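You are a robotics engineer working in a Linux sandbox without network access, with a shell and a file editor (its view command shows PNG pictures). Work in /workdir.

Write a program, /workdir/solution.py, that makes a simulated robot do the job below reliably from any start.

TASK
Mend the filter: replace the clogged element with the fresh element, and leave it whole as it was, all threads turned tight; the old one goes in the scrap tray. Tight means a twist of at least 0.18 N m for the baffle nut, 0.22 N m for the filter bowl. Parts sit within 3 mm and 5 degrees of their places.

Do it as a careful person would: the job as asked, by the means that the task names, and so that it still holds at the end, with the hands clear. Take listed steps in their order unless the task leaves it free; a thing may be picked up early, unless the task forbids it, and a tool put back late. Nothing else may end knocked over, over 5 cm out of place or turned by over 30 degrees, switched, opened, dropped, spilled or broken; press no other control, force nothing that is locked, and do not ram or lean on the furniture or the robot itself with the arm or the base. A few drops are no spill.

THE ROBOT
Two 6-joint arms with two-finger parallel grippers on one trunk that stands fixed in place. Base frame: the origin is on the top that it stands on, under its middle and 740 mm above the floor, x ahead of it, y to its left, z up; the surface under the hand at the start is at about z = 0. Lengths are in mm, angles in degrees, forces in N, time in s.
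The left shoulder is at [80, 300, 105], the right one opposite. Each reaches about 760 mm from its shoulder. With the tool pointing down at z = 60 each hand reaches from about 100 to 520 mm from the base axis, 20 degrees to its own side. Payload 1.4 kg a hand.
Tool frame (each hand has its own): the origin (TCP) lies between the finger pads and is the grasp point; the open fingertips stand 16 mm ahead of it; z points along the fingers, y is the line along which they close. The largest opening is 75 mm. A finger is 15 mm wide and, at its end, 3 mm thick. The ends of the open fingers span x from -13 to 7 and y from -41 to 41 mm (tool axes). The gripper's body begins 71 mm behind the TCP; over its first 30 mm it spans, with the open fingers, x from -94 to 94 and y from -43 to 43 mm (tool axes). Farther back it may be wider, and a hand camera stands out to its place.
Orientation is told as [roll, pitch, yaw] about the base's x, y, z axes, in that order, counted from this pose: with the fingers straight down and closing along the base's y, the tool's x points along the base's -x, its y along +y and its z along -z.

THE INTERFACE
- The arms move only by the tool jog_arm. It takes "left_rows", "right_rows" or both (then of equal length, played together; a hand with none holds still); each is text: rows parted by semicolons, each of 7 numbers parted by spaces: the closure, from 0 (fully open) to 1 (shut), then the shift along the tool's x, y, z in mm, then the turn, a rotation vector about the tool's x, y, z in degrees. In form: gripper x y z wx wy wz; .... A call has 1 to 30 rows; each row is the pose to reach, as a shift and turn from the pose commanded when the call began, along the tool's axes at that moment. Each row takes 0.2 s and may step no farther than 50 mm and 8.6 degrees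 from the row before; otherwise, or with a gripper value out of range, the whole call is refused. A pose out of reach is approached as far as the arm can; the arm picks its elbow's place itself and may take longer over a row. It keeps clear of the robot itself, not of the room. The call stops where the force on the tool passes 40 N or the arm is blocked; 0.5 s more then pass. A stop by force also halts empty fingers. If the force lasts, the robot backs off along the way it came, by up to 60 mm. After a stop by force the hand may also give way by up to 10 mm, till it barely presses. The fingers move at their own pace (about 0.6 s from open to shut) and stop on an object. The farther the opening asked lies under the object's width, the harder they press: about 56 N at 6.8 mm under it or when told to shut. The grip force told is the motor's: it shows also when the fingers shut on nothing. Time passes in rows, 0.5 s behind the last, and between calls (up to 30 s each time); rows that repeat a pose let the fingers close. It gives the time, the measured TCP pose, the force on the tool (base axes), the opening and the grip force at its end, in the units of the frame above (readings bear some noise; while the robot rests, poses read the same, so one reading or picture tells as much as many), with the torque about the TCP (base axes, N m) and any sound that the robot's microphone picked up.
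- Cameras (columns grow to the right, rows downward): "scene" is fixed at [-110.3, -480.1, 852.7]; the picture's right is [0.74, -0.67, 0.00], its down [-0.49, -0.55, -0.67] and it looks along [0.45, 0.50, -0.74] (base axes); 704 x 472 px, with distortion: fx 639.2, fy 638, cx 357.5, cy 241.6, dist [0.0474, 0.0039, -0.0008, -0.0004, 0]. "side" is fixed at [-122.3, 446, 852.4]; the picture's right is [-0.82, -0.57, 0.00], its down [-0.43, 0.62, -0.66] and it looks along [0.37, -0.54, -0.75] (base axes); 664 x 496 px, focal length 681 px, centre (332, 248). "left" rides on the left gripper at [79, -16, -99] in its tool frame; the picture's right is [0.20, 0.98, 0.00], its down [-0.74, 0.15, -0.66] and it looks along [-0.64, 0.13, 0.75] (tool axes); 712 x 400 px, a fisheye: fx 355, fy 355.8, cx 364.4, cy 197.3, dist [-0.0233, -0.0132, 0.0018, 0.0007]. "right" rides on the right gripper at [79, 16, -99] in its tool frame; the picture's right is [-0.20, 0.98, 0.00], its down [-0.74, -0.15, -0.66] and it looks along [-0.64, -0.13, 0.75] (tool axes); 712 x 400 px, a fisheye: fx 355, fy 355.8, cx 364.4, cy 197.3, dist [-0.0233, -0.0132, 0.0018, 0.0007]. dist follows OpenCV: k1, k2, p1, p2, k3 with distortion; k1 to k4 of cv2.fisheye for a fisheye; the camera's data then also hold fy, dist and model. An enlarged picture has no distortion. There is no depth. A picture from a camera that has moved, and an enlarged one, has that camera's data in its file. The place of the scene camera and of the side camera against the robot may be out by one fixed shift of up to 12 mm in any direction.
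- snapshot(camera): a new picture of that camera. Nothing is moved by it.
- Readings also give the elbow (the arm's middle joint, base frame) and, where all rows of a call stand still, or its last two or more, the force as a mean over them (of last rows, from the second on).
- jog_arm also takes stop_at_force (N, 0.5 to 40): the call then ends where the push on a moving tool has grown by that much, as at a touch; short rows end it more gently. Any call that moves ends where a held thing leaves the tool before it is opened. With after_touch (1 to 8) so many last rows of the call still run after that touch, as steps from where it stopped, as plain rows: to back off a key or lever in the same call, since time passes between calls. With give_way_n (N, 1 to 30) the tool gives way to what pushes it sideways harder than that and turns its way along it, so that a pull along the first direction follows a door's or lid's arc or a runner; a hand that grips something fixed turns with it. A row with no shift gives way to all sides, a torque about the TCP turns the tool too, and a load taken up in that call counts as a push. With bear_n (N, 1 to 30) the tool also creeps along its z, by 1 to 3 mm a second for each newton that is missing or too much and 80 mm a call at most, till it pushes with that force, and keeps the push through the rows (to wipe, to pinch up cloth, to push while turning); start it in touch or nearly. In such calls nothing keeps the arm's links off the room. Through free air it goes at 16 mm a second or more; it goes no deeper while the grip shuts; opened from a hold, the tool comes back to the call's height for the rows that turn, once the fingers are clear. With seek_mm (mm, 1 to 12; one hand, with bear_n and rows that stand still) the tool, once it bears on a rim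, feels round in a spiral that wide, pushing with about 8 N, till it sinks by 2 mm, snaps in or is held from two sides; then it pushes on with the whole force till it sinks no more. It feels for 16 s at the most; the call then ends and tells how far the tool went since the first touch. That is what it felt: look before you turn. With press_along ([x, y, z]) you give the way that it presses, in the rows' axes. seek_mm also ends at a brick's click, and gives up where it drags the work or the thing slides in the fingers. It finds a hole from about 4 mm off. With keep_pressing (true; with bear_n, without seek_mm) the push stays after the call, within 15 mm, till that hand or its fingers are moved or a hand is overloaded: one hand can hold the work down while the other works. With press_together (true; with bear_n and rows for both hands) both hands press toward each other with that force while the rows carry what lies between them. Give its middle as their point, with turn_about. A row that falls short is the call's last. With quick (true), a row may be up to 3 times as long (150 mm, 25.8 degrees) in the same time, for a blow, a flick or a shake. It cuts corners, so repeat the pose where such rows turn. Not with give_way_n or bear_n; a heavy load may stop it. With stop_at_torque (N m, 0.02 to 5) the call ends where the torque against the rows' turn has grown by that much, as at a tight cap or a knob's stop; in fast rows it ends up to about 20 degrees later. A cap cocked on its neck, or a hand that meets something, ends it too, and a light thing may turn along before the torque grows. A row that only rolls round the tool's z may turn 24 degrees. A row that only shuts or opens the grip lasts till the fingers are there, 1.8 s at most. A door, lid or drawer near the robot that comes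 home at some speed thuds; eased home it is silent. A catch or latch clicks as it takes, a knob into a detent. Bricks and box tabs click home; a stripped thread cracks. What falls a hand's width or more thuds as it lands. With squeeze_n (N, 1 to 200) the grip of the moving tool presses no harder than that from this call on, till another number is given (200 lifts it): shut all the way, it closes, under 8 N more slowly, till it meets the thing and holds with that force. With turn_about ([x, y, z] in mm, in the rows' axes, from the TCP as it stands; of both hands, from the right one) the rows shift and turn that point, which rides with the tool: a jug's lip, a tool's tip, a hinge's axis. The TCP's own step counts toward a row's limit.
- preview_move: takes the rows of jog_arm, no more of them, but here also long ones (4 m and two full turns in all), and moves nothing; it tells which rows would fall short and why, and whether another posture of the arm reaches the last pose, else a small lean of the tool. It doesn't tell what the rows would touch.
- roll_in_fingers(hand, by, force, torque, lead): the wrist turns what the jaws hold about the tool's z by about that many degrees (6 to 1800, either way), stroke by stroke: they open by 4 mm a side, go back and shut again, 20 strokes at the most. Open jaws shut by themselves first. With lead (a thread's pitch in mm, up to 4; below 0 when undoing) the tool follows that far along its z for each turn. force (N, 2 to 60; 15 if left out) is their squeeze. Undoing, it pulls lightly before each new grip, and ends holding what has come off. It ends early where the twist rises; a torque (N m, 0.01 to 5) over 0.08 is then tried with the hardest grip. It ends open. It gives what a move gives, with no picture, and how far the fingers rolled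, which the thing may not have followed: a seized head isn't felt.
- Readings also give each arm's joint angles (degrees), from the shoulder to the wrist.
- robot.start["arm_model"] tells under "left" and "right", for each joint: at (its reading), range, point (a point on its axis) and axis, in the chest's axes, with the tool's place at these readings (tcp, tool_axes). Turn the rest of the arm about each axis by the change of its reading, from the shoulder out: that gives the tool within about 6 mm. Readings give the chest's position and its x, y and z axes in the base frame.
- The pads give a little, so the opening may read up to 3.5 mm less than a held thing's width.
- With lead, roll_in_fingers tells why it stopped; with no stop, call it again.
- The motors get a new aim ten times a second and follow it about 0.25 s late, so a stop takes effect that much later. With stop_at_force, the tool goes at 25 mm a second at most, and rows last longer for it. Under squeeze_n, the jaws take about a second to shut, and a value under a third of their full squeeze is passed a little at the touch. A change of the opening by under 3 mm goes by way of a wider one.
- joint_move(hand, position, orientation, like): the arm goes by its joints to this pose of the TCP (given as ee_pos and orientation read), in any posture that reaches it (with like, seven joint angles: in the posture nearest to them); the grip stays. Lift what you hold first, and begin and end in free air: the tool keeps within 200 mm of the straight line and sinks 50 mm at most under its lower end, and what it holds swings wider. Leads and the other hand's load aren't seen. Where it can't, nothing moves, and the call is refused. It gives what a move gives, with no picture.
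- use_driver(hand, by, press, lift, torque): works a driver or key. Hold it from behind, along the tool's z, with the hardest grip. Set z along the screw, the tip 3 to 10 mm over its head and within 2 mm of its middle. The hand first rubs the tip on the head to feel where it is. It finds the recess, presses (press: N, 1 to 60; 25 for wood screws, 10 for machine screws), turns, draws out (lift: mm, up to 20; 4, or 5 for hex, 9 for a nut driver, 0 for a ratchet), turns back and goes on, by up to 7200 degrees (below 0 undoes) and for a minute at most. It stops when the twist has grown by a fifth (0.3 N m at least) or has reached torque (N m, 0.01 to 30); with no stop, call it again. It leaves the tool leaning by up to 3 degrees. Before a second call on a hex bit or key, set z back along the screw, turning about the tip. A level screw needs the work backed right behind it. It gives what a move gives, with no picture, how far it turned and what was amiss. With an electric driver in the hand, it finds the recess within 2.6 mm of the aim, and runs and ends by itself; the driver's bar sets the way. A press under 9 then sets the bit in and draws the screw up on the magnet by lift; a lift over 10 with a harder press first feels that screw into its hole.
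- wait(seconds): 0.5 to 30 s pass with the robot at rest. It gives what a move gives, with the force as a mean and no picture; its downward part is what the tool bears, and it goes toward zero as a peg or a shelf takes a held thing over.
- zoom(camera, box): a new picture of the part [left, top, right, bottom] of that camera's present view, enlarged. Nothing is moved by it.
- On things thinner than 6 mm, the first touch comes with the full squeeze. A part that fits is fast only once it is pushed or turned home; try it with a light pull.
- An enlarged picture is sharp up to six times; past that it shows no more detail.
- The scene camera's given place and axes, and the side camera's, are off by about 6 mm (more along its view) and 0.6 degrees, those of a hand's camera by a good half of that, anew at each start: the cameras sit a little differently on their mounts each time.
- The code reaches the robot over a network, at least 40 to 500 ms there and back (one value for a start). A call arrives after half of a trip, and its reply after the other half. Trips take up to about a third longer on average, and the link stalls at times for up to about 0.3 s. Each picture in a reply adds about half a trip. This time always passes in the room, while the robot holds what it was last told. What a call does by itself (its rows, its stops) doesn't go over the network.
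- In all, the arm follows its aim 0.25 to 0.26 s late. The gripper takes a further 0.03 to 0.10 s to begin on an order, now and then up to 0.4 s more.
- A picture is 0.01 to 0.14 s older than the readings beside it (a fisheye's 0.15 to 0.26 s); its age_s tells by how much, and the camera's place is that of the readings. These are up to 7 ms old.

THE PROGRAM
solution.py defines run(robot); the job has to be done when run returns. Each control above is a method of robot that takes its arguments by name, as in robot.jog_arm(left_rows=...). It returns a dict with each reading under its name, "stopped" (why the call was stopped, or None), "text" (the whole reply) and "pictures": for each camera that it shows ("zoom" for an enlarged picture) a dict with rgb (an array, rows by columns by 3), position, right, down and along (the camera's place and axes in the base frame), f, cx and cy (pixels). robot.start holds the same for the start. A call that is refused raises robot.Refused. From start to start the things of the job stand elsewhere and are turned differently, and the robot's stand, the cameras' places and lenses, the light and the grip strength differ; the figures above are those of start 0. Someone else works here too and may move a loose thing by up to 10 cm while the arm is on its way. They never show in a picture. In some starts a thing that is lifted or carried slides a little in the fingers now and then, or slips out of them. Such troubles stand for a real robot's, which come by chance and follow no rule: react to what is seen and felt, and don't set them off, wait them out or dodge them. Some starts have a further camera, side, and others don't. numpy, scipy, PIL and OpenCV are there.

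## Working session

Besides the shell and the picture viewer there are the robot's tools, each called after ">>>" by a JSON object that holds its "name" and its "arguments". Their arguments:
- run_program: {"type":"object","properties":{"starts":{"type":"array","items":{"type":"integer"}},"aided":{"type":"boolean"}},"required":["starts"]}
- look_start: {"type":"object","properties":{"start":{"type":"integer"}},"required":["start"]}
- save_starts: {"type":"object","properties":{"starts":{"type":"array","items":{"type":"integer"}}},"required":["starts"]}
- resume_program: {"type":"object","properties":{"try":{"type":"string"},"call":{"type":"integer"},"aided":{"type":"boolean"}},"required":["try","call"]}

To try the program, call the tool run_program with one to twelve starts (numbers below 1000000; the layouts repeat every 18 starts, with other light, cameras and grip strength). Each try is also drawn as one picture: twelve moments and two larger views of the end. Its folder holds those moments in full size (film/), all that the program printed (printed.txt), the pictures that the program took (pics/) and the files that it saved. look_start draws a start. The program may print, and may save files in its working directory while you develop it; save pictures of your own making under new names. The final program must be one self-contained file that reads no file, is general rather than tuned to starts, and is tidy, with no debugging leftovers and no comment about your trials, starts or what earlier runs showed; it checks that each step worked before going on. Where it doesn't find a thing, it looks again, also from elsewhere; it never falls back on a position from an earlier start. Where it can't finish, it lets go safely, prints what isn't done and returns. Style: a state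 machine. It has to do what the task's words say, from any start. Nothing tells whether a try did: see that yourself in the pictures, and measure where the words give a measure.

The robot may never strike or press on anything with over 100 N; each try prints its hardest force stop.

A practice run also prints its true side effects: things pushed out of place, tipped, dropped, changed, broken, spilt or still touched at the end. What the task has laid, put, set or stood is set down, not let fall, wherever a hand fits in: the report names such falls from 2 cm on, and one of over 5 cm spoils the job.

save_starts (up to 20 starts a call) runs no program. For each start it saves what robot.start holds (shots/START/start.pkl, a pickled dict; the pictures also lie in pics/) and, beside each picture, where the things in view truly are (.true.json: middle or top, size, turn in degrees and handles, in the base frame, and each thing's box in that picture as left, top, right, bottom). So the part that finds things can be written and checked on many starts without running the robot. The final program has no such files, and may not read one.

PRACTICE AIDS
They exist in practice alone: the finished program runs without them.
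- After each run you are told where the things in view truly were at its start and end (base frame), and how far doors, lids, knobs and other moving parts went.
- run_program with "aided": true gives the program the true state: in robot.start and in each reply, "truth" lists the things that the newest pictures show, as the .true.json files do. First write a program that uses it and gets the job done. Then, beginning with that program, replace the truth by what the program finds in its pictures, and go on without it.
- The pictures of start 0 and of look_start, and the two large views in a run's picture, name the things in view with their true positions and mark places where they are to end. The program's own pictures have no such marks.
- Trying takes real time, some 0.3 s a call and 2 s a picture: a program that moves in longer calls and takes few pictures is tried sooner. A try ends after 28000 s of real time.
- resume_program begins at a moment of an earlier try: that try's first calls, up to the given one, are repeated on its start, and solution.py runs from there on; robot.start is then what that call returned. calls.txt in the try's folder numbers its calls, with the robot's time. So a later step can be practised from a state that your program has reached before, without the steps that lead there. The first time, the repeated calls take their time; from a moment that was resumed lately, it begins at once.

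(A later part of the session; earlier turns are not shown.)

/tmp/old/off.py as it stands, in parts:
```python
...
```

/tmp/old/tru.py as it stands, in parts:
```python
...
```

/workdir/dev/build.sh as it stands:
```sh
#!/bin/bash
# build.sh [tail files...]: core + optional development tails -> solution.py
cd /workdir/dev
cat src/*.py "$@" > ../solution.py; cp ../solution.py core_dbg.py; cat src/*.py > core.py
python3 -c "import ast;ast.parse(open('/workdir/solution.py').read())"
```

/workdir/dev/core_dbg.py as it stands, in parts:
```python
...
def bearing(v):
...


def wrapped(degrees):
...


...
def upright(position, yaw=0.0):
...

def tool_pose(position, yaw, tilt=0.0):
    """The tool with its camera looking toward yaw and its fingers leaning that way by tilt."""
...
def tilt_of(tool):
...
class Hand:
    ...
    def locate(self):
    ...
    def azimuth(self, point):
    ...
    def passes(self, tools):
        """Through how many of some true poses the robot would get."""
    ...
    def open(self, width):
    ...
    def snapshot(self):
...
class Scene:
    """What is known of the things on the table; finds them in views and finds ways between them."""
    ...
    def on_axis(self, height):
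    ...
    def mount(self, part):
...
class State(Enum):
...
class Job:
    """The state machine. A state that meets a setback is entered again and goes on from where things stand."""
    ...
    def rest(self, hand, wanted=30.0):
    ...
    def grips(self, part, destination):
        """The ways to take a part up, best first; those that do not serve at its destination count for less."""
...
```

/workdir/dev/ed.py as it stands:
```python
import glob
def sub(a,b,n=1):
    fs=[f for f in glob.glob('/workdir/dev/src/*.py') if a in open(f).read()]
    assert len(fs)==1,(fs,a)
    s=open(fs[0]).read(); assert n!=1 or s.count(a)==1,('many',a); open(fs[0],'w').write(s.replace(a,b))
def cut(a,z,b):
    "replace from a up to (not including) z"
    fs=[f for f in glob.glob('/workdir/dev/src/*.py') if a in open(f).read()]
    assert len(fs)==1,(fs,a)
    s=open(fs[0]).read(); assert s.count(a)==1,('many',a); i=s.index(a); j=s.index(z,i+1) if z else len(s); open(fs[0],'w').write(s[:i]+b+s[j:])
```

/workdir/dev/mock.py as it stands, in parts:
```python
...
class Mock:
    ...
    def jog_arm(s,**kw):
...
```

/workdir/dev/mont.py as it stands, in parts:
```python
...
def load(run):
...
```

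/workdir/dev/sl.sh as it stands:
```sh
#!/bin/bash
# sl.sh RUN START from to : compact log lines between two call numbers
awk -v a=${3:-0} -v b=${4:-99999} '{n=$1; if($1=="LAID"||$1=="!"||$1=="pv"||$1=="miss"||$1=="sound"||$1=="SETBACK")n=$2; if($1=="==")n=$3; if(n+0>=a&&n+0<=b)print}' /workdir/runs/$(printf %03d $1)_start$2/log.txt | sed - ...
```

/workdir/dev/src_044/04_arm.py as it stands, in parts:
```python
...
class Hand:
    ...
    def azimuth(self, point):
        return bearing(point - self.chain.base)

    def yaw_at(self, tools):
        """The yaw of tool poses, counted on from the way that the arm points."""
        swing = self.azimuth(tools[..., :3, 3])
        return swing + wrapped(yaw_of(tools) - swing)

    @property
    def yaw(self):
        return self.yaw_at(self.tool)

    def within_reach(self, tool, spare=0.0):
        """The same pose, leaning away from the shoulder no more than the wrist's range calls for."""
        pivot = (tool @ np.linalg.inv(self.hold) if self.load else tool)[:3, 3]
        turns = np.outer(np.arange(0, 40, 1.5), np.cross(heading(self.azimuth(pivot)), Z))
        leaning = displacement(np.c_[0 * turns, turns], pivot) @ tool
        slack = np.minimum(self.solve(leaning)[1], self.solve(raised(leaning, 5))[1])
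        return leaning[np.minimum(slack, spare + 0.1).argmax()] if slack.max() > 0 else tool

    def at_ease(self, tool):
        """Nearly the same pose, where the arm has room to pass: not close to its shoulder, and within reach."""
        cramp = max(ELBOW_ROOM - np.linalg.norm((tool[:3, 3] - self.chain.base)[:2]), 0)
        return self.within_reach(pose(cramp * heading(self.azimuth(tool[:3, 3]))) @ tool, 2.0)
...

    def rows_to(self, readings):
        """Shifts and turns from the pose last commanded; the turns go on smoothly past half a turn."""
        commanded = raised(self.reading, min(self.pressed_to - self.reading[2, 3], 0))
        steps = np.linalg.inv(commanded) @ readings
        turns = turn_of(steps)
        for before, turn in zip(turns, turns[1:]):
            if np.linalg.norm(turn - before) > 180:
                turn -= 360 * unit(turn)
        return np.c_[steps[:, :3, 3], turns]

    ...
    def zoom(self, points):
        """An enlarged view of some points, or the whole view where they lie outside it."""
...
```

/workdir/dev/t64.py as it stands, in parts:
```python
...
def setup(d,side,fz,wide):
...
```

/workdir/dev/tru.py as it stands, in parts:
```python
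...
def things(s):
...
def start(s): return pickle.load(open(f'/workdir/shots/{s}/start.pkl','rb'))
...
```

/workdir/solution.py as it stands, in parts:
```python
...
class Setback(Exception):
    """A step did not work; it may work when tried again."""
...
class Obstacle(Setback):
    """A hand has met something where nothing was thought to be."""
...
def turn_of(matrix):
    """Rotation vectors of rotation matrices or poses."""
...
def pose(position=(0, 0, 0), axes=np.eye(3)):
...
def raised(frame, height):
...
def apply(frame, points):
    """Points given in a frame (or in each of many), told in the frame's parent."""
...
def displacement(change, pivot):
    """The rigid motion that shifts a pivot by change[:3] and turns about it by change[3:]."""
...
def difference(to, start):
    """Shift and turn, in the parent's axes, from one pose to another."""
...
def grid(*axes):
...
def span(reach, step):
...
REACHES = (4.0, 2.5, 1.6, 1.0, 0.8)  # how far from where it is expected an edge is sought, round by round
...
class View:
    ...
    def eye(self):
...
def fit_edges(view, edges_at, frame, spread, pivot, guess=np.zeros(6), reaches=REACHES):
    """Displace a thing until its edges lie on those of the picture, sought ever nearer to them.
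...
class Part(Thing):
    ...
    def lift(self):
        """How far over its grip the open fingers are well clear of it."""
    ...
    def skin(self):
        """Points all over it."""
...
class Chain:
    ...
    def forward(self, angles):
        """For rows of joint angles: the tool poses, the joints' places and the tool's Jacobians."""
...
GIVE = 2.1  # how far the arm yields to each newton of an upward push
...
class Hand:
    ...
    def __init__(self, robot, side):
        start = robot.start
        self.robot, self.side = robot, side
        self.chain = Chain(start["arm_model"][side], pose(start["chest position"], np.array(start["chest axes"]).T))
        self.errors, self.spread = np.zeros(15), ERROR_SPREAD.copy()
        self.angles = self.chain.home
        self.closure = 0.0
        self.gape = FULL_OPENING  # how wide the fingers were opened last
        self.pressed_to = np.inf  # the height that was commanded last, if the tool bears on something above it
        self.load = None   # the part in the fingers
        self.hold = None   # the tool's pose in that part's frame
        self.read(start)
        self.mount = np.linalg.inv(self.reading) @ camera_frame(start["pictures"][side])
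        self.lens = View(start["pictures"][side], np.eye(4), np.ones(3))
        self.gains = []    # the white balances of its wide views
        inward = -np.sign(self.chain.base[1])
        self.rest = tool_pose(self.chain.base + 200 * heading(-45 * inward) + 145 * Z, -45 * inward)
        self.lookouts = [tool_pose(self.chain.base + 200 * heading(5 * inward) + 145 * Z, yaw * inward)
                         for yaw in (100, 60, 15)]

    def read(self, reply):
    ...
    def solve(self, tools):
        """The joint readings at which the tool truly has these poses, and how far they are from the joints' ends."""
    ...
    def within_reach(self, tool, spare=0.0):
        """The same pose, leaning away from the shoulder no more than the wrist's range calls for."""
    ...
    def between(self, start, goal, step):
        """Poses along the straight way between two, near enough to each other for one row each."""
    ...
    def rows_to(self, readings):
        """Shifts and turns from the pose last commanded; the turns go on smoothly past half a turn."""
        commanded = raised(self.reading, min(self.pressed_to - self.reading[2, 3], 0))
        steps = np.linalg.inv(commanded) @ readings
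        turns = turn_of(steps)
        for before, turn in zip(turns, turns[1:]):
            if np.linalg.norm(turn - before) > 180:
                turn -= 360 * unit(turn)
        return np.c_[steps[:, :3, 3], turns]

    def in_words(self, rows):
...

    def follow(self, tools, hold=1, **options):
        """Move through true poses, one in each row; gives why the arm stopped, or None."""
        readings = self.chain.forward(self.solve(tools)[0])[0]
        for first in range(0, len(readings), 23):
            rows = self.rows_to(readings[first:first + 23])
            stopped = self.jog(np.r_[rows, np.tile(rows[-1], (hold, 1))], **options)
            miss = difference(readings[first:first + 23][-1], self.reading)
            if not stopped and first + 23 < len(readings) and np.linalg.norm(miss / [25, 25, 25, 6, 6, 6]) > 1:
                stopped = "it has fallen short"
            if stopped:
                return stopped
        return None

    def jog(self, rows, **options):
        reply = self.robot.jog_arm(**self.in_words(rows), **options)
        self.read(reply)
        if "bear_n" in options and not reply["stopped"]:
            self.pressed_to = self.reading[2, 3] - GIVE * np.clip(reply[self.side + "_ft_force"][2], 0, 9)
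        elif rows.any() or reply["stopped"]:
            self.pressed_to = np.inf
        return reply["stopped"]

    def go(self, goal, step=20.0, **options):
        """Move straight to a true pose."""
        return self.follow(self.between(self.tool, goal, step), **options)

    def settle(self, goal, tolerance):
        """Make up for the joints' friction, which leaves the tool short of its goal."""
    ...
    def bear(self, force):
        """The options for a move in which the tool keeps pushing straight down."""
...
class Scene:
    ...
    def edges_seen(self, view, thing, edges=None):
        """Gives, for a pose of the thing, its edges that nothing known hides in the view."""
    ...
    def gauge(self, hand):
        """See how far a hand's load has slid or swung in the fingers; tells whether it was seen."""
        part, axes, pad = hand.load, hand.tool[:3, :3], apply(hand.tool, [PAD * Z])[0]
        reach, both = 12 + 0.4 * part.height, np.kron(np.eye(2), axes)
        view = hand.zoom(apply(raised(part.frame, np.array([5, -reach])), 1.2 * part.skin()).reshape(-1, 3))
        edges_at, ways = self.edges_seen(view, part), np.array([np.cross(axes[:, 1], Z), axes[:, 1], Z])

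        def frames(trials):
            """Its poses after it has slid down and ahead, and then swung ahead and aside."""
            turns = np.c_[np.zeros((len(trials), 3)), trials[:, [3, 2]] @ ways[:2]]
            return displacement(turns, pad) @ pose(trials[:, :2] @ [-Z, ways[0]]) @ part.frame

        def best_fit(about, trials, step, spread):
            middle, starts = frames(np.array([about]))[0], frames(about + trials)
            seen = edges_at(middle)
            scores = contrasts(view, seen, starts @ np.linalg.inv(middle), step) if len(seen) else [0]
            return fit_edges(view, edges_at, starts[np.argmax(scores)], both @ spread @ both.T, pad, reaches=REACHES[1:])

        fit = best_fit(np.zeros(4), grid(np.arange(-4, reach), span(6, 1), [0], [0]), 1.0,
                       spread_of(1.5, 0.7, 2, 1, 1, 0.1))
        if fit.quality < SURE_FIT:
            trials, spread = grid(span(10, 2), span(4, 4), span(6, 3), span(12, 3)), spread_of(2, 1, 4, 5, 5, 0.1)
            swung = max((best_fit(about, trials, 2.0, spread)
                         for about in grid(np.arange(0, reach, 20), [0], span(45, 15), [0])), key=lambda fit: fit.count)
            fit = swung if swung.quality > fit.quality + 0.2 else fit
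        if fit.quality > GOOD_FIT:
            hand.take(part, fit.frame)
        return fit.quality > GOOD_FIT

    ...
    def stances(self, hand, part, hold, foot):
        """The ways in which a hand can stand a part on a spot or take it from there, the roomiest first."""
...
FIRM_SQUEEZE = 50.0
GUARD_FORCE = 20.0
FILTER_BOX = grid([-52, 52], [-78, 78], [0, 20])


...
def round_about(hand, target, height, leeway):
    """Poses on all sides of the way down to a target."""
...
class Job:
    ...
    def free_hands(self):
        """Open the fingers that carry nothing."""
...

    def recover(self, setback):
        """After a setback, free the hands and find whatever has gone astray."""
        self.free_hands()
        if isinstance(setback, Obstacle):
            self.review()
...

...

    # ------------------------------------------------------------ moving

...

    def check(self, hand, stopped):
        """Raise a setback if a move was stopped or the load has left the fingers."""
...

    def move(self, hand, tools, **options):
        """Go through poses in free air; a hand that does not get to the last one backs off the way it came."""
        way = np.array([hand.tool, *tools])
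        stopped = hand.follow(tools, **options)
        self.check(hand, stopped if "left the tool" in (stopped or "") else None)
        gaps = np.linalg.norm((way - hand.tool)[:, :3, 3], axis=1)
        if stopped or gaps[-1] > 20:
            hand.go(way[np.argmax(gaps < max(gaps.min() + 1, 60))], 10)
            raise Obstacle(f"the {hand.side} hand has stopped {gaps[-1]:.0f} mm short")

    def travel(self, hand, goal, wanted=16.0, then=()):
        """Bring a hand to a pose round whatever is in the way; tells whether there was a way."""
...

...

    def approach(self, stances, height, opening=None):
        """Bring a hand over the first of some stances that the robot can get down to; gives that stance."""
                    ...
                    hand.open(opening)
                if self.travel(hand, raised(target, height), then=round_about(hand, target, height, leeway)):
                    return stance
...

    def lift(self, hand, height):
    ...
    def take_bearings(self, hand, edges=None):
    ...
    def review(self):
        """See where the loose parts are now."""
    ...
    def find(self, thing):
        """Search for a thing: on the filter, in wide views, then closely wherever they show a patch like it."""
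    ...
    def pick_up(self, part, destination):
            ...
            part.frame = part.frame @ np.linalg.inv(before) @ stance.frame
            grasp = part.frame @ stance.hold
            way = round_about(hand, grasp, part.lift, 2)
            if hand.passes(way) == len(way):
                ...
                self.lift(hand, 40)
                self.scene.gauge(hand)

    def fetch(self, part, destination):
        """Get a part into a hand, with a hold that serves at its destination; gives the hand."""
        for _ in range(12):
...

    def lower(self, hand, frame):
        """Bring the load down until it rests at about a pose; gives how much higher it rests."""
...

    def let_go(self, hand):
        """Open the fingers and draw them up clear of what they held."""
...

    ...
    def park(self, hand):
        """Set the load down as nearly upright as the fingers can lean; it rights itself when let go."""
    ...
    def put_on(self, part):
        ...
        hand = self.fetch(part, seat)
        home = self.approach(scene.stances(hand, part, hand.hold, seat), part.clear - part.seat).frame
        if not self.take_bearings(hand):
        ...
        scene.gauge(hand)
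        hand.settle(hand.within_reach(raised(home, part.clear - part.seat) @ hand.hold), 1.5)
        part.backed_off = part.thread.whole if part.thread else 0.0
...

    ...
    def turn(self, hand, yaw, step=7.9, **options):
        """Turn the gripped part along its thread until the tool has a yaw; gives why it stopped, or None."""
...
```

```bash
cd /workdir/dev; python3 - <<'E'
from ed import *
sub("fit = swung if swung.quality > fit.quality + 0.2 else fit","fit = swung if swung.quality > fit.quality + 0.25 else fit")
sub("""            return fit_edges(view, edges_at, starts[np.argmax(scores)], both @ spread @ both.T, pad, reaches=REACHES[1:])
""","""            start = starts[np.argmax(scores)]
            return fit_edges(view, edges_at, start, both @ spread @ both.T, pad, reaches=REACHES[1:])
""")
sub("""            swung = max((best_fit(about, trials, 2.0, spread)
                         for about in grid(np.arange(0, reach, 20), [0], span(45, 15), [0])), key=lambda fit: fit.count)
""","""            abouts = grid(np.arange(0, reach, 20), [0], span(45, 15), [0])
            swung = max((best_fit(about, trials, 2.0, spread) for about in abouts), key=lambda fit: fit.count)
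""")
# the command runs on when the tool is held up
sub("""        self.load = None   # the part in the fingers
""","""        self.strain = np.zeros(3)  # how far the command has run on ahead, if something has held the tool up
        self.load = None   # the part in the fingers
""")
sub("""        commanded = raised(self.reading, min(self.pressed_to - self.reading[2, 3], 0))
""","""        commanded = pose(self.strain) @ raised(self.reading, min(self.pressed_to - self.reading[2, 3], 0))
""")
cut("    def follow(self, tools, hold=1, **options):","    def go(self","""    def follow(self, tools, hold=1, **options):
        \"\"\"Move through true poses, one in each row; gives why the arm stopped, or None.\"\"\"
        readings = self.chain.forward(self.solve(tools)[0])[0]
        for first in range(0, len(readings), 23):
            rows = self.rows_to(readings[first:first + 23])
            reply = self.jog(np.r_[rows, np.tile(rows[-1], (hold, 1))], **options)
            miss = difference(readings[first:first + 23][-1], self.reading)
            if reply["stopped"]:
                return reply["stopped"]
            if np.linalg.norm(miss[:3]) > 20 or (first + 23 < len(readings) and np.linalg.norm(miss[3:]) > 6):
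                if "out of reach" not in reply["text"]:
                    self.strain = miss[:3]
                return f"it is {np.linalg.norm(miss[:3]):.0f} mm short"
        return None

    def jog(self, rows, **options):
        reply = self.robot.jog_arm(**self.in_words(rows), **options)
        self.read(reply)
        if rows.any() or reply["stopped"]:
            self.pressed_to, self.strain = np.inf, np.zeros(3)
        if "bear_n" in options and not reply["stopped"]:
            self.pressed_to = self.reading[2, 3] - GIVE * np.clip(reply[self.side + "_ft_force"][2], 0, 9)
        return reply

""")
cut("    def move(self, hand, tools, **options):","    def travel(","""    def move(self, hand, tools, **options):
        \"\"\"Go through poses in free air; a hand that does not get to the last one backs off the way it came.\"\"\"
        way = np.array([hand.tool, *tools])
        stopped = hand.follow(tools, **options)
        self.check(hand, stopped if "left the tool" in (stopped or "") else None)
        if stopped:
            gaps = np.linalg.norm((way - hand.tool)[:, :3, 3], axis=1)
            hand.go(way[np.argmax(gaps < max(gaps.min() + 1, 60))], 10)
            raise Obstacle(f"the {hand.side} hand has stopped {gaps[-1]:.0f} mm short")

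""")
cut("    def recover(self, setback):","    # ------------------------------------------------------------ moving","""    def carriers(self):
        return [hand for hand in self.hands if hand.load and not hand.load.mounted]

    def recover(self, setback):
        \"\"\"After a setback, empty the hands and find whatever has gone astray.\"\"\"
        self.free_hands()
        for hand in self.carriers():
            self.scene.gauge(hand)
        if isinstance(setback, Obstacle):
            self.review()
        for hand in self.carriers():
            self.park(hand)
        for thing in (self.scene.tray, *self.scene.parts):
            if thing.frame is None:
                self.find(thing)

    def withdraw(self):
        \"\"\"Set down what is still carried, on bare table if that can be done, and take the hands away.\"\"\"
        def attempt(step, *hand):
            try:
                step(*hand)
            except (Setback, self.robot.Refused) as setback:
                print(f"Setback in withdrawing: {setback}")

        for step in (self.park, self.park, self.touch_down, self.let_go):
            for hand in self.carriers():
                attempt(step, hand)
        attempt(self.free_hands)
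        for hand in self.hands:
            attempt(self.rest, hand)

""")
cut("    def lower(self, hand, frame):","    def let_go(","""    def touch_down(self, hand):
        \"\"\"Let the load sink gently until it rests on something.\"\"\"
        for _ in range(6):
            before = hand.tool[2, 3]
            self.check(hand, hand.jog(np.zeros((10, 6)), **hand.bear(4))["stopped"])
            if before - hand.tool[2, 3] < 18:
                return

    def lower(self, hand, frame):
        \"\"\"Bring the load down until it rests at about a pose; gives how much higher it rests.\"\"\"
        near = raised(frame, 4) @ hand.hold
        self.move(hand, hand.between(hand.tool, near, 8), stop_at_force=GUARD_FORCE)
        hand.settle(near, 1.0)
        self.touch_down(hand)
        return hand.load.frame[2, 3] - frame[2, 3]

""")
sub("""        self.scene.gauge(hand)
        if self.lower(hand, frame) > 9:
            self.lift(hand, 40)
""","""        if not self.scene.gauge(hand):
            self.touch_down(hand)
        elif self.lower(hand, frame) > 9:
            self.lift(hand, 40)
""")
sub("""            grasp = part.frame @ stance.hold
            way = round_about""","""            grasp = raised(part.frame @ stance.hold, SAG)
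            way = round_about""")
sub("GUARD_FORCE = 20.0\n","GUARD_FORCE = 20.0\nSAG = 1.5  # how far a hand that comes down to the table overshoots\n")
sub("def approach(self, stances, height, opening=None):","def approach(self, stances, height, opening=None, wanted=16.0):")
sub("if self.travel(hand, raised(target, height), then=round_about(hand, target, height, leeway)):","if self.travel(hand, raised(target, height), wanted, round_about(hand, target, height, leeway)):")
cut("        home = self.approach(scene.stances(hand, part, hand.hold, seat)","        hand.settle(hand.within_reach(raised(home","""        stances = scene.stances(hand, part, hand.hold, seat)
        _, _, home, hold = self.approach(stances, part.clear - part.seat, wanted=16 + part.height / 4)
        scene.gauge(hand)
        if np.linalg.norm(difference(hand.hold, hold)[3:]) > 10:
            raise Setback(f"the {part.name} has swung in the fingers")
        if not self.take_bearings(hand):
            raise Setback(f"the {hand.side} hand does not see the filter")
""")
E
grep -n "\.jog(" src/*.py; ./build.sh; awk 'length>120' ../solution.py
```

```text
src/04_arm.py:252:            reply = self.jog(np.r_[rows, np.tile(rows[-1], (hold, 1))], **options)
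src/04_arm.py:288:        self.jog(np.zeros((1, 6)))
src/04_arm.py:292:        self.jog(np.zeros((1, 6)), squeeze_n=squeeze)
src/06_job.py:427:            self.check(hand, hand.jog(np.zeros((10, 6)), **hand.bear(4))["stopped"])
```

```bash
cd /workdir/dev; python3 - <<'E'
from ed import *
sub("""        self.strain = np.zeros(3)  # how far the command has run on ahead, if something has held the tool up
""","")
cut("    def rows_to(self, readings):","        turns = turn_of(steps)","""    def rows_to(self, readings, commanded=None):
        \"\"\"Shifts and turns from the pose last commanded; the turns go on smoothly past half a turn.\"\"\"
        if commanded is None:
            commanded = raised(self.reading, min(self.pressed_to - self.reading[2, 3], 0))
        steps = np.linalg.inv(commanded) @ readings
""")
cut("    def follow(self, tools, hold=1, **options):","    def go(self","""    def follow(self, tools, hold=1, **options):
        \"\"\"Move through true poses, one in each row; gives why the arm stopped, or None.\"\"\"
        readings = self.chain.forward(self.solve(tools)[0])[0]
        for first in range(0, len(readings), 23):
            rows, aim = self.rows_to(readings[first:first + 23]), readings[first:first + 23][-1]
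            reply = self.jog(np.r_[rows, np.tile(rows[-1], (hold, 1))], **options)
            short, askew = np.linalg.norm(difference(aim, self.reading).reshape(2, 3), axis=1)
            if reply["stopped"]:
                return reply["stopped"]
            if short > 20 or (askew > 6 and first + 23 < len(readings)):
                if "out of reach" not in reply["text"]:  # something holds the tool up: stop pressing on it
                    self.jog(self.rows_to(self.between(aim, self.reading, 30), aim))
                return "it has fallen short"
        return None

    def jog(self, rows, **options):
        reply = self.robot.jog_arm(**self.in_words(rows), **options)
        self.read(reply)
        if "bear_n" in options and not reply["stopped"]:
            self.pressed_to = self.reading[2, 3] - GIVE * np.clip(reply[self.side + "_ft_force"][2], 0, 9)
        elif rows.any() or reply["stopped"]:
            self.pressed_to = np.inf
        return reply

""")
sub("""    @property
    def level(self):
""","""    @property
    def slide(self):
        \"\"\"How far it can slide down before it leaves the fingers.\"\"\"
        return 12 + 0.4 * self.height

    @property
    def level(self):
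""")
sub("""        reach, both = 12 + 0.4 * part.height, np.kron(np.eye(2), axes)
        view = hand.zoom(apply(raised(part.frame, np.array([5, -reach])), 1.2 * part.skin()).reshape(-1, 3))
        edges_at, ways = self.edges_seen(view, part), np.array([np.cross(axes[:, 1], Z), axes[:, 1], Z])
""","""        view = hand.zoom(apply(raised(part.frame, np.array([5, -part.slide])), 1.2 * part.skin()).reshape(-1, 3))
        edges_at, both = self.edges_seen(view, part), np.kron(np.eye(2), axes)
        ahead, aside = np.cross(axes[:, 1], Z), axes[:, 1]
""")
sub("""            turns = np.c_[np.zeros((len(trials), 3)), trials[:, [3, 2]] @ ways[:2]]
            return displacement(turns, pad) @ pose(trials[:, :2] @ [-Z, ways[0]]) @ part.frame
""","""            swings = np.c_[np.zeros((len(trials), 3)), trials[:, 2:] @ [aside, ahead]]
            return displacement(swings, pad) @ pose(trials[:, :2] @ [-Z, ahead]) @ part.frame
""")
sub("grid(np.arange(-4, reach), span(6, 1), [0], [0])","grid(np.arange(-4, part.slide), span(6, 1), [0], [0])")
sub("abouts = grid(np.arange(0, reach, 20)","abouts = grid(np.arange(0, part.slide, 20)")
cut("    def lower(self, hand, frame):","    def let_go(","""    def lower(self, hand, frame, leeway=4.0):
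        \"\"\"Bring the load down until it rests at about a pose; gives how much higher it rests.\"\"\"
        near = hand.within_reach(raised(frame, leeway) @ hand.hold)
        self.move(hand, hand.between(hand.tool, near, 8), stop_at_force=GUARD_FORCE)
        hand.settle(near, 1.0)
        self.touch_down(hand)
        return hand.load.frame[2, 3] - frame[2, 3]

""")
sub("""            self.touch_down(hand)
        elif self.lower""","""            self.lower(hand, frame, part.slide)
        elif self.lower""")
E
./build.sh; awk 'length>120' ../solution.py; sed -n '/def within_reach/,/def at_ease/p' src/04_arm.py
```

```text
    def within_reach(self, tool, spare=0.0):
        """The same pose, leaning away from the shoulder no more than the wrist's range calls for."""
        pivot = (tool @ np.linalg.inv(self.hold) if self.load else tool)[:3, 3]
        turns = np.outer(np.arange(0, 40, 1.5), np.cross(heading(self.azimuth(pivot)), Z))
        leaning = displacement(np.c_[0 * turns, turns], pivot) @ tool
        slack = np.minimum(self.solve(leaning)[1], self.solve(raised(leaning, 5))[1])
        return leaning[np.minimum(slack, spare + 0.1).argmax()] if slack.max() > 0 else tool

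    def at_ease(self, tool):
```

```bash
cd /workdir/dev; python3 - <<'E'
from ed import *
sub("near = hand.within_reach(raised(frame, leeway) @ hand.hold)","near = raised(frame, leeway) @ hand.hold")
E
./build.sh; cat > mk304.py <<'E'
from t64 import *
d='046_start304'; out={}
S,h,m0,g=setup(d,'right',['009_zoom','012_zoom','016_zoom'],['018_right','022_right','025_right']); out['right']=dict(mount=h.mount.tolist(),gain=g.tolist())
names=sorted(os.path.basename(f)[:-4] for f in glob.glob(f'/workdir/runs/{d}/pics/*.png')); i=[k for k,n in enumerate(names) if n.endswith('_left')][1]; print(names[i-3:i+3])
S,h,m0,g=setup(d,'left',names[i-3:i],names[i:i+3]); out['left']=dict(mount=h.mount.tolist(),gain=g.tolist()); print(h.mount[:3,3])
open('res304.py','w').write('''

STATE=%r
ARM=%r
_init=Job.__init__
def _resumed(self,robot):
    st=dict(robot.start); st['pictures']={c:robot.robot.snapshot(camera=c)['pictures'][c] for c in('left','right','scene','side')}; st['arm_model']=ARM; robot.start=st
    _init(self,robot); S=self.scene
    for h in self.hands: h.mount=np.array(STATE[h.side]['mount']); h.gains=[np.array(STATE[h.side]['gain'])]*3
    S.filter.frame=upright([280,-110,0]); S.tray.frame=upright([290,110,0]); S.leaflet.frame=upright([591,-10,0],-17)
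    S.mount(S.fresh); S.mount(S.nut); S.clogged.mounted=S.bowl.mounted=False; S.clogged.frame=upright([294,117,4])
    R=self.hands[0]; R.closure=1.0; R.load=S.bowl; R.hold=S.bowl.hold(0); R.locate()
    def survey():
        robot.F=np.array([280.,-110,0])
        self.take_bearings(R); self.take_bearings(R)
        aim=pose([31,0,0])@R.reading; R.jog(R.rows_to(R.between(aim,R.reading,30),aim)); R.go(pose([-50,3,0])@R.tool,10)
        self.recover(Obstacle()); return State.FIT_BOWL
    self.states[State.SURVEY]=survey
Job.__init__=_resumed
'''%(out,start(0)['arm_model']))
E
sed -i '1a import os' mk304.py; python3 mk304.py; export OMP_NUM_THREADS=1; python3 t55.py 'range(18)' '[1]' 2>&1 | cut -c1-170
```

```text
['043_zoom', '047_zoom', '050_zoom', '052_left', '056_left', '060_left']
[  82.5  -18.9 -107.6]
1 0 ok  261 pv 61 t 643 cpu 7 [(14, 'FIT_BOWL', 'r'), (14, 'FIT_FRE
1 1 ok  260 pv 61 t 645 cpu 6 [(14, 'FIT_BOWL', 'r'), (14, 'FIT_FRE
1 2 ok  266 pv 77 t 671 cpu 10 [(-35, 'SURVEY', 'l'), (14, 'FIT_BOW
1 3 ok  259 pv 63 t 633 cpu 7 [(11, 'SURVEY', 'r'), (12, 'SCRAP_CLO
1 4 ok  260 pv 63 t 649 cpu 7 [(14, 'FIT_BOWL', 'r'), (14, 'FIT_FRE
1 5 ok  262 pv 61 t 641 cpu 6 [(14, 'FIT_BOWL', 'r'), (14, 'FIT_FRE
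1 6 ok  261 pv 62 t 641 cpu 6 [(14, 'FIT_BOWL', 'l'), (14, 'FIT_FRE
1 7 ok  258 pv 61 t 640 cpu 6 [(13, 'SCRAP_CLOGGED', 'r'), (14, 'FI
1 8 ok  266 pv 61 t 649 cpu 7 [(14, 'FIT_BOWL', 'l'), (14, 'FIT_FRE
1 9 ok  265 pv 62 t 648 cpu 7 [(14, 'FIT_BOWL', 'r'), (14, 'FIT_FRE
1 10 ok  263 pv 66 t 651 cpu 8 [(-3, 'SURVEY', 'l'), (14, 'FIT_BOWL'
1 11 ok  267 pv 66 t 665 cpu 6 [(14, 'FIT_BOWL', 'r'), (14, 'FIT_FRE
1 12 ok  260 pv 69 t 660 cpu 8 [(14, 'FIT_BOWL', 'l'), (14, 'FIT_FRE
1 13 ok  259 pv 60 t 645 cpu 7 [(12, 'REMOVE_BOWL', 'r'), (14, 'FIT_
1 14 ok  260 pv 61 t 641 cpu 6 [(14, 'FIT_BOWL', 'r'), (14, 'FIT_FRE
1 15 ok  261 pv 63 t 646 cpu 6 [(11, 'REMOVE_BOWL', 'r'), (14, 'FIT_
1 16 ok  259 pv 60 t 643 cpu 6 [(13, 'REMOVE_BOWL', 'r'), (14, 'FIT_
1 17 ok  263 pv 74 t 653 cpu 7 [(14, 'FIT_BOWL', 'r'), (14, 'FIT_FRE
```

```bash
cd /workdir/dev; cat > t66.py <<'E'
"how high and how leaning parts are carried to the filter"
import mock,io,contextlib,core
from mock import *
rt=core.Scene.route; notes=[]
def route(S,h,goal,wanted,then):
    t=rt(S,h,goal,wanted,then)
    if t is not None and h.load and wanted>16:
        F=t@np.linalg.inv(h.hold); near=np.linalg.norm((F[:,:3,3]-S.on_axis(0))[:,:2],axis=1); k=(near<h.load.radius+17)&(near>12)
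        notes.append('%s top %.0f lean %.0f over %.0f'%(h.load.name[-4:],F[:,2,3].max(),max(map(slant,F)),apply(F[k],h.load.skin())[...,2].min()))
    return t
core.Scene.route=route
for n in eval(sys.argv[1]):
    del notes[:]
    with contextlib.redirect_stdout(io.StringIO()): go(n,n+5)
    print(n,' | '.join(notes),flush=True)
E
export OMP_NUM_THREADS=1; python3 t66.py 'range(18)'; ./build.sh trace.py res304.py
```

```text
0 ment top 123 lean 1 over 123 |  nut top 123 lean 0 over 123 | bowl top 151 lean 9 over 147
1 ment top 123 lean 6 over 122 |  nut top 123 lean 0 over 123 | bowl top 151 lean 12 over 146
2 ment top 123 lean 0 over 123 |  nut top 123 lean 1 over 123 | bowl top 151 lean 18 over 146
3 ment top 123 lean 0 over 123 |  nut top 123 lean 3 over 122 | bowl top 151 lean 9 over 147
4 ment top 123 lean 0 over 123 |  nut top 123 lean 0 over 123 | bowl top 151 lean 10 over 147
5 ment top 123 lean 0 over 123 |  nut top 123 lean 2 over 123 | bowl top 151 lean 10 over 147
6 ment top 123 lean 0 over 123 |  nut top 123 lean 3 over 122 | bowl top 151 lean 9 over 147
7 ment top 123 lean 9 over 122 |  nut top 123 lean 0 over 123 | bowl top 151 lean 9 over 147
8 ment top 123 lean 0 over 123 |  nut top 123 lean 3 over 122 | bowl top 151 lean 9 over 147
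9 ment top 123 lean 0 over 123 |  nut top 123 lean 3 over 122 | bowl top 151 lean 9 over 147
10 ment top 123 lean 0 over 123 |  nut top 123 lean 3 over 122 | bowl top 151 lean 9 over 147
11 ment top 123 lean 2 over 123 |  nut top 123 lean 0 over 123 | bowl top 151 lean 9 over 147
12 ment top 123 lean 9 over 122 |  nut top 123 lean 4 over 122 | bowl top 151 lean 14 over 146
13 ment top 123 lean 0 over 123 |  nut top 123 lean 9 over 123 | bowl top 151 lean 12 over 146
14 ment top 123 lean 7 over 123 |  nut top 123 lean 2 over 123 | bowl top 151 lean 12 over 146
15 ment top 123 lean 0 over 123 |  nut top 123 lean 0 over 123 | bowl top 151 lean 10 over 147
16 ment top 123 lean 9 over 122 |  nut top 123 lean 0 over 123 | bowl top 151 lean 7 over 148Traceback (most recent call last):
  File "/workdir/dev/t66.py", line 14, in <module>
    with contextlib.redirect_stdout(io.StringIO()): go(n,n+5)
                                                    ~~^^^^^^^
  File "/workdir/dev/mock.py", line 63, in go
    t=time.time(); J.run(); print(n,' | '.join(notes),'calls',m.n,'pv',m.pv,'t %.0f'%m.t,'cpu %.0f'%(time.time()-t),sorted(m.worst)[:3],'park',[p.frame[:2,3].round() for p in()])
                   ~~~~~^^
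  File "/workdir/dev/core.py", line 1332, in run
    self.recover(last_setback)
    ~~~~~~~~~~~~^^^^^^^^^^^^^^
  File "/workdir/dev/core.py", line 1416, in recover
    self.find(thing)
    ~~~~~~~~~^^^^^^^
  File "/workdir/dev/core.py", line 1595, in find
    for view in self.wide_views():
                ~~~~~~~~~~~~~~~^^
  File "/workdir/dev/core.py", line 1574, in wide_views
    yield from self.lookout_views(hand)
  File "/workdir/dev/core.py", line 1521, in <genexpr>
    return (hand.snapshot() for lookout in hand.lookouts if self.travel(hand, lookout, 40))
            ~~~~~~~~~~~~~^^
  File "/workdir/dev/core.py", line 901, in snapshot
    picture = self.robot.snapshot(camera=self.side)["pictures"][self.side]
              ^^^^^^^^^^^^^^^^^^^
AttributeError: 'Mock' object has no attribute 'snapshot'
```

```bash
cd /workdir/dev; export OMP_NUM_THREADS=1; python3 mock.py '[17]' 22 2>&1 | grep -v "^ \|Trace" | cut -c1-300; cp core.py /tmp/core_new.py; cat src_044/*.py > core.py; python3 mock.py '[17]' 22 2>&1 | grep -v "^ \|Trace" | cut -c1-300; cp /tmp/core_new.py core.py; python3 -c "
import tru
for k,t in tru.things(17).items(): print(k,t['centre'],t['yaw'])
"; grep -h "approach" ../runs/04[0-4]_start{233,251,215}/log.txt ../runs/039_start215/log.txt 2>/dev/null | cut -c1-100 | head -60
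```

```text
Setback in 'put the fresh element in': no hand can get there
AttributeError: 'Mock' object has no attribute 'snapshot'
Setback in 'put the fresh element in': no hand can get there
AttributeError: 'Mock' object has no attribute 'snapshot'
fresh element [137.0, -254.0, 20.0] -75.0
baffle nut [280.0, -60.0, 99.0] -90.0
filter bowl [280.0, -60.0, 99.0] -90.0
clogged element [280.0, -60.0, 70.0] -90.0
scrap tray [290.0, 160.0, 13.0] -90.0
leaflet [606.0, -99.0, 133.0] -96.0
66 85s approach   right tilt 0 aside -88 merit 10 rank 0
106 162s approach   right tilt 0 aside 0 merit 28 rank 0
116 176s approach   right tilt 0 aside -88 merit 12 rank 0
179 303s approach   right tilt -0 aside 0 merit 27 rank 0
195 330s approach   left tilt 14 aside 0 merit 9 rank 0
206 344s approach   left tilt 14 aside 0 merit 6 rank 0
     miss 244 approach [-2.9 -1.3 13.5 -1.1  0.1 -0.3] []
244 373s approach   left tilt 42 aside -50 merit 4 rank 2
276 392s approach   right tilt -25 aside -40 merit 3 rank 4
286 405s approach   right tilt -25 aside -90 merit 9 rank 0
301 425s approach   right tilt 0 aside 0 merit 12 rank 0
311 436s approach   right tilt -1 aside 88 merit 16 rank 0
390 591s approach   right tilt 0 aside 0 merit 10 rank 0
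403 608s approach   right tilt 0 aside 88 merit 13 rank 0
462 712s approach   left tilt 0 aside 20 merit 12 rank 0
472 723s approach   left tilt -2 aside 0 merit 13 rank 0
488 740s approach   left tilt 0 aside 20 merit 12 rank 0
498 750s approach   left tilt -2 aside 0 merit 13 rank 0
66 116s approach   right tilt 0 aside -88 merit 10 rank 0
     miss 108 approach [-32.1  58.9  88.9  -0.5  -5.8  42.6] ['heard', 'stopped in row 14 (right han
108 207s approach  !
66 112s approach   right tilt 0 aside -88 merit 10 rank 0
108 206s approach   right tilt 0 aside 0 merit 28 rank 0
119 226s approach   right tilt 0 aside -88 merit 12 rank 0
188 384s approach   right tilt 0 aside 0 merit 27 rank 0
203 416s approach   left tilt 14 aside 0 merit 9 rank 0
214 434s approach   left tilt 14 aside 0 merit 6 rank 0
258 475s approach   right tilt -25 aside -30 merit 2 rank 5
268 492s approach   right tilt -24 aside -90 merit 7 rank 0
283 516s approach   right tilt 0 aside 0 merit 12 rank 0
293 531s approach   right tilt -0 aside 88 merit 16 rank 0
372 714s approach   right tilt 0 aside 0 merit 9 rank 0
385 736s approach   right tilt 0 aside 88 merit 12 rank 0
66 90s approach   right tilt 0 aside -88 merit 10 rank 0
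111 176s approach   right tilt -1 aside 0 merit 28 rank 0
123 193s approach   right tilt 0 aside -88 merit 12 rank 0
189 330s approach   right tilt 0 aside 0 merit 27 rank 0
205 359s approach   left tilt 14 aside 0 merit 9 rank 0
216 373s approach   left tilt 15 aside 0 merit 6 rank 0
261 405s approach   right tilt -25 aside -30 merit 3 rank 6
271 419s approach   right tilt -25 aside -90 merit 9 rank 0
285 438s approach   right tilt 0 aside 0 merit 12 rank 0
295 450s approach   right tilt -0 aside 88 merit 16 rank 0
384 621s approach   right tilt 0 aside 0 merit 12 rank 0
395 637s approach   right tilt 1 aside 88 merit 16 rank 0
```

```bash
cd /workdir/dev; ./build.sh trace.py res304.py
```

```text
(no output)
```

>>> {"name": "resume_program", "arguments": {"try": "046_start304", "call": 349, "aided": true}}

```text
start 304: the program ran to its end; ended at 736 s after 93 calls; force stops 0; side effects: none; picture: runs/048_start304/film.png
truly, at the start (base frame, mm): fresh element middle [397.0, -87.0, 20.0], turned -129.0 degrees; baffle nut middle [280.0, -110.0, 99.0], turned -90.0 degrees; filter bowl middle [280.0, -110.0, 99.0], turned -90.0 degrees; clogged element middle [280.0, -110.0, 70.0], turned -90.0 degrees; scrap tray top [290.0, 110.0, 4.0], turned -90.0 degrees; scrap tray middle [290.0, 110.0, 13.0], turned -90.0 degrees; leaflet middle [591.0, -10.0, 133.0], turned -107.0 degrees
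truly, at the end (base frame, mm): fresh element middle [280.0, -109.0, 70.0], turned -120.0 degrees; baffle nut middle [280.0, -110.0, 99.0], turned -19.0 degrees; filter bowl middle [280.0, -110.0, 99.0], turned 48.0 degrees; clogged element middle [294.0, 117.0, 24.0], turned -71.0 degrees; scrap tray top [290.0, 110.0, 4.0], turned -90.0 degrees; scrap tray middle [290.0, 110.0, 13.0], turned -90.0 degrees
The filter is mended.
```

```bash
cd /workdir/dev; ./build.sh; ./sl.sh 48 304 0 60 190
```

```text
== SURVEY 0 cpu 0
1 589s correct bowl True R[-33.6 -7.7 155.9] y129 l6 w53.9 F[-6 -1 0] Mz-0.02 d [0.4 -6.3 -3.3 -1.4 2.4 1.4] q0.85 n104
2 589s correct bowl True R[-33.4 -7.6 155.6] y129 l6 w53.9 F[-6 -1 0] Mz-0.02 d [0.2 0.1 -0.2 -0. 0.1 0. ] q0.91 n94
5 593s gauge bowl True R[-85. 1.5 151.6] y129 l1 w53.9 F[1 1 1] Mz0.02 hold [2.7 0.1 81.8] -7 -0 q0.11 n13 me [-85.8 2.6 118.3] t7 true [-82. 2. 117.] t6
8 599s approach right tilt -7 aside 0 merit 27 rank 0
9 599s gauge bowl True R[-147.9 22.6 117.6] y72 l6 w53.9 F[0 0 -1] Mz0.00 hold [2.5 0.2 82.1] -7 -0 q0.94 n136 me [-148.1 20.8 84. ] t1 true [-141. 21. 83.] t1
11 604s lower bowl 1.0 R[-149.4 23.2 83.1] y72 l7 w53.9 F[1 2 4] Mz0.00
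13 607s lift R[-149.9 23.5 166.1] y71 l1 w74.8 F[0 0 -1] Mz0.02
14 607s look_at bowl True R[-149.9 23.5 166.1] y71 l1 w74.8 F[0 0 -1] Mz0.02 q0.90 n131 me [-149.1 22.7 49.6] t0 true [-142. 21. 49.] t0
== FIT_BOWL 14 cpu 4
17 610s approach right tilt 0 aside 0 merit 12 rank 0
18 610s look_at bowl True R[-149.3 20.8 127.8] y72 l1 w74.8 F[0 0 0] Mz0.01 q0.96 n139 me [-148.9 22.7 49.2] t0 true [-142. 21. 49.] t0
22 617s grip bowl R[-150. 22.6 39.3] y72 l0 w54.1 F[1 2 0] Mz0.07 hold [-0.4 0.1 38.6] -0 -0
23 618s lift bowl R[-150. 22.5 76.2] y72 l0 w54.0 F[0 1 -1] Mz0.02
24 618s gauge bowl True R[-150. 22.5 76.2] y72 l0 w54.0 F[0 1 -1] Mz0.02 hold [-0.2 0. 65.1] -0 -0 q0.94 n136 me [-150. 22.7 59.6] t0 true [-142. 23. 58.] t1
29 624s approach right tilt -0 aside 88 merit 9 rank 0
30 624s gauge bowl True R[-2.4 -2.2 181.2] y129 l3 w54.0 F[0 0 -2] Mz0.00 hold [-0.2 -0. 65. ] -0 -0 q0.90 n131 me [-1.9 -1.4 164.7] t3 true [-1. -2. 165.] t3
31 624s correct bowl True R[-1.1 -3.6 180.8] y129 l3 w54.0 F[0 0 -2] Mz0.00 d [1.2 -1.4 -0.4 -0.4 -0.2 -0.1] q0.89 n90
36 633s lower bowl 0.8 R[-0.8 -0.6 121.9] y128 l0 w54.0 F[1 3 4] Mz-0.06
39 642s comes_up bowl False R[-1.1 0.6 120.6] y-46 l1 w54.1 F[-1 1 0] Mz-0.01
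42 645s correct True R[8.2 1. 96.6] y127 l1 w74.8 F[2 1 1] Mz-0.02 d [2.6 -0.9 0.2 -0.1 0.1 -0.2] q0.98 n97
44 648s grip bowl R[-0.9 -0. 93.7] y129 l0 w54.8 F[1 -1 0] Mz-0.01 hold [0.6 0.1 38.7] -0 -0
48 657s grip bowl R[-1.2 0.1 93.4] y128 l0 w54.7 F[-1 0 1] Mz-0.07 hold [0.9 0.1 39.3] 0 -0
52 666s grip bowl R[0.1 -1. 92.6] y128 l1 w55.0 F[-1 0 0] Mz-0.03 hold [-0.8 -0.1 39.5] -1 0
57 676s grip bowl R[-0.4 -0.6 91. ] y129 l0 w54.3 F[0 -1 1] Mz0.03 hold [-0.2 -0.1 38.9] -0 0
END 89 735.9 Tue Dec 22 18:37:40 2026 Tue Dec 22 18:42:27 2026
```

```bash
cd /workdir/dev; cp -r src src_048; cat > t67.py <<'E'
"layout 17: which grips of the fresh element pass, over error seeds"
import mock,io,contextlib,core
from mock import *
class Stop(Exception): pass
n=int(sys.argv[1])
def trial(seed):
    m=Mock(n); J=m.job=Job(m); S=J.scene; T=things(n); rng=np.random.default_rng(seed); m.state=''
    g=lambda k,yaw=0:upright([*T[k]['centre'][:2],0],yaw)
    S.leaflet.frame=g('leaflet',T['leaflet']['yaw']+90); S.filter.frame=g('filter bowl'); S.tray.frame=g('scrap tray'); S.fresh.frame=g('fresh element')
    for h in J.hands: h.errors[:9]=rng.normal(size=9)*[*[2.0]*6,7,7,4]; h.locate()
    for h in J.hands: J.rest(h)
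    for p,f in((S.bowl,[135,50,0]),(S.nut,[300,-250,0]),(S.clogged,[290,160,4])): p.mounted=False; p.frame=upright(f)
    st=J.grips(S.fresh,S.on_axis(50)); out=[]
    for s in st:
        t=s.frame@s.hold; h=s.hand; ok=[l for l in(7,2) if h.passes(round_about(h,t,S.fresh.lift,l))==12]
        if ok: out.append('%s%.0f/%.0f:%d'%(h.side[0],tilt_of(s.hold),wrapped(bearing(s.frame[:3,0])-h.azimuth(s.frame[:3,3])),ok[0]))
    R=J.hands[0]; t=tool_pose(S.fresh.frame[:3,3]+32*Z,0,-25); rd=R.chain.forward(R.solve(t[None])[0])[0][0]
    print(seed,len(st),'off',(rd-t)[:3,3].round(),len(out),' '.join(out[:9]),flush=True)
for s in eval(sys.argv[2]): trial(s)
E
export OMP_NUM_THREADS=1; python3 t67.py 17 'range(10,40)'; python3 - <<'E'
import pickle,glob,numpy as np
for f in sorted(glob.glob('/workdir/runs/0[34]*/log.pkl')):
    s=int(f.split('start')[1].split('/')[0])
    if s%18!=17: continue
    d=pickle.load(open(f,'rb'))
    for x in d['shots']:
        if 'FIT_FRESH' in x['stack'] and 'look_at' in x['stack'] and x['cam']=='right' and x['frames']['fresh element'] is not None and 'fresh element' in x['truth']:
            h=x['hands']['right']; me=x['frames']['fresh element'][:3,3]; print(f[14:28],'element in reading frame - truth',((h['reading']-h['tool'])[:3,3]+me-[137,-254,0]).round()); break
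E
```

```text
10 31 off [-16.  -7.  -7.] 1 l42/-50:7
11 34 off [10.  3.  6.] 10 r-15/-40:2 r-25/-40:7 r-25/-50:2 r-25/-30:7 r-15/-30:7 r-35/-30:7 r-35/-40:7 r-35/-50:7 r-35/-20:7
12 40 off [18. 25.  5.] 22 r-15/-50:7 r-15/-40:7 r-15/-60:2 r-25/-40:7 r-25/-30:7 r-25/-50:7 r-25/-60:7 r-25/-20:7 r-25/-70:2
13 31 off [-7.  3. -1.] 6 l42/-30:7 l42/-40:7 l42/-50:7 r-35/-30:2 r-35/-20:7 l35/-30:2
14 37 off [-38. -17.   8.] 0 
15 40 off [ 6. -1.  4.] 19 r-15/-50:2 r-15/-40:7 r-25/-40:7 r-25/-50:2 l42/-50:7 l42/-40:7 r-25/-30:7 l42/-30:7 l35/-50:7
16 36 off [13. 21.  8.] 14 r-15/-50:7 r-15/-40:7 r-25/-40:7 r-25/-50:7 r-25/-30:7 r-25/-60:7 r-35/-30:7 r-35/-40:7 r-35/-50:7
17 38 off [ -4. -11.   5.] 4 r-25/-30:2 r-35/-30:7 r-35/-20:7 r-35/-10:2
18 36 off [-2.  7. -0.] 12 r-25/-40:2 l42/-50:7 l42/-40:7 r-25/-30:2 l42/-30:7 l42/-20:7 l35/-40:7 r-35/-40:7 r-35/-30:7
19 37 off [-3. 12.  4.] 14 r-25/-40:2 r-25/-30:7 l42/-50:7 l42/-60:7 l42/-40:7 l42/-30:2 r-15/-30:2 r-25/-20:7 l35/-50:7
20 39 off [26. 16. 11.] 31 r0/-40:2 r-15/-50:7 r-15/-40:7 r-15/-60:7 l42/-50:7 r-25/-40:7 r-25/-30:7 r-25/-50:7 r-25/-60:7
21 38 off [ 1.  6. -8.] 12 r-15/-40:2 r-25/-40:2 r-25/-30:7 r-25/-20:2 r-35/-30:7 r-35/-40:2 r-35/-20:7 l42/-50:7 l42/-40:2
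22 31 off [-32.  -0.   1.] 0 
23 33 off [-21.  -3.   9.] 7 l42/-30:7 l42/-40:7 l42/-50:7 l42/-60:7 l42/-20:2 l35/-30:2 l35/-40:7
24 37 off [-15.   0.  -5.] 1 r-35/-20:2
25 34 off [-28.  -4.   2.] 6 l42/-50:7 l42/-40:7 l42/-30:7 l42/-20:2 l35/-40:7 l35/-30:7
26 39 off [ 10.  20. -17.] 21 r-15/-50:7 r-15/-40:7 r-25/-40:7 r-25/-50:7 r-15/-60:2 r0/-40:2 r-25/-30:7 r-25/-60:7 r-25/-70:2
27 34 off [ 8. -5. 12.] 11 r-15/-40:2 l42/-40:7 l42/-50:7 l42/-30:2 r-25/-40:2 r-25/-30:7 l35/-40:7 l35/-30:2 r-35/-50:2
28 39 off [-8. 10.  1.] 10 r-25/-30:2 l42/-50:7 l42/-40:2 l35/-50:2 r-15/-30:2 l42/-60:7 r-35/-40:2 r-35/-30:7 r-35/-20:7
29 37 off [-6.  1. -2.] 12 r-25/-30:2 l42/-50:7 l42/-40:7 l42/-30:7 l42/-20:7 r-35/-30:7 r-35/-20:7 l35/-40:7 l35/-50:7
30 36 off [ -2. -21.  -0.] 2 l42/-50:7 l42/-40:2
31 33 off [-6.  3.  3.] 4 r-25/-30:2 r-35/-40:2 r-35/-30:7 r-35/-20:7
32 31 off [-4. -5.  6.] 3 r-25/-30:2 r-35/-30:2 r-35/-20:7
33 38 off [  8. -15.  -8.] 14 r-15/-50:2 r-25/-40:7 r-25/-50:2 l42/-50:7 l42/-40:7 l42/-60:7 l42/-30:7 r-35/-40:7 r-35/-50:2
34 36 off [29.  9.  2.] 24 r-15/-50:7 r-15/-40:7 r-15/-60:7 r0/-40:7 r-25/-40:7 r-25/-50:7 r-25/-60:7 r-25/-70:7 r-25/70:2
35 41 off [26. 18.  2.] 34 r-15/-50:7 r-15/-40:7 r-15/-60:7 r0/-40:7 r-25/-40:7 r-25/-50:7 r-25/-30:7 r-25/-60:7 r-25/-70:7
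36 37 off [-11.   7.   5.] 9 l42/-50:7 l42/-40:7 l42/-30:7 l42/-20:2 l35/-40:7 l35/-50:7 l35/-30:7 r-35/-30:2 r-35/-20:7
37 48 off [ 7.  9. -9.] 22 r-15/-50:2 r-15/-40:7 r-25/-40:7 r-25/-30:7 r-25/-20:7 r-25/-50:2 l42/-50:7 l42/-40:7 l42/-30:7
38 39 off [19. -9. -3.] 22 r-15/-50:7 r-15/-40:2 r-15/-60:2 r-25/-40:7 r-25/-50:7 r-25/-60:7 r-35/-40:7 r-35/-50:7 r-35/-60:7
39 30 off [ -5. -21.   7.] 3 l42/-40:7 l42/-50:7 l42/-30:2
033_start35/lo element in reading frame - truth [  4. -10.   1.]
033_start71/lo element in reading frame - truth [ 3. -8.  0.]
034_start35/lo element in reading frame - truth [ 2. -7.  0.]
034_start53/lo element in reading frame - truth [ 2. -8.  1.]
034_start71/lo element in reading frame - truth [ 2. -7.  1.]
034_start89/lo element in reading frame - truth [-2. -6.  3.]
036_start89/lo element in reading frame - truth [ 2. -8.  1.]
039_start215/l element in reading frame - truth [ 1. -3.  3.]
040_start233/l element in reading frame - truth [-2. -3.  3.]
044_start251/l element in reading frame - truth [ 4. -7.  2.]
045_start251/l element in reading frame - truth [ 2. -3.  2.]
```

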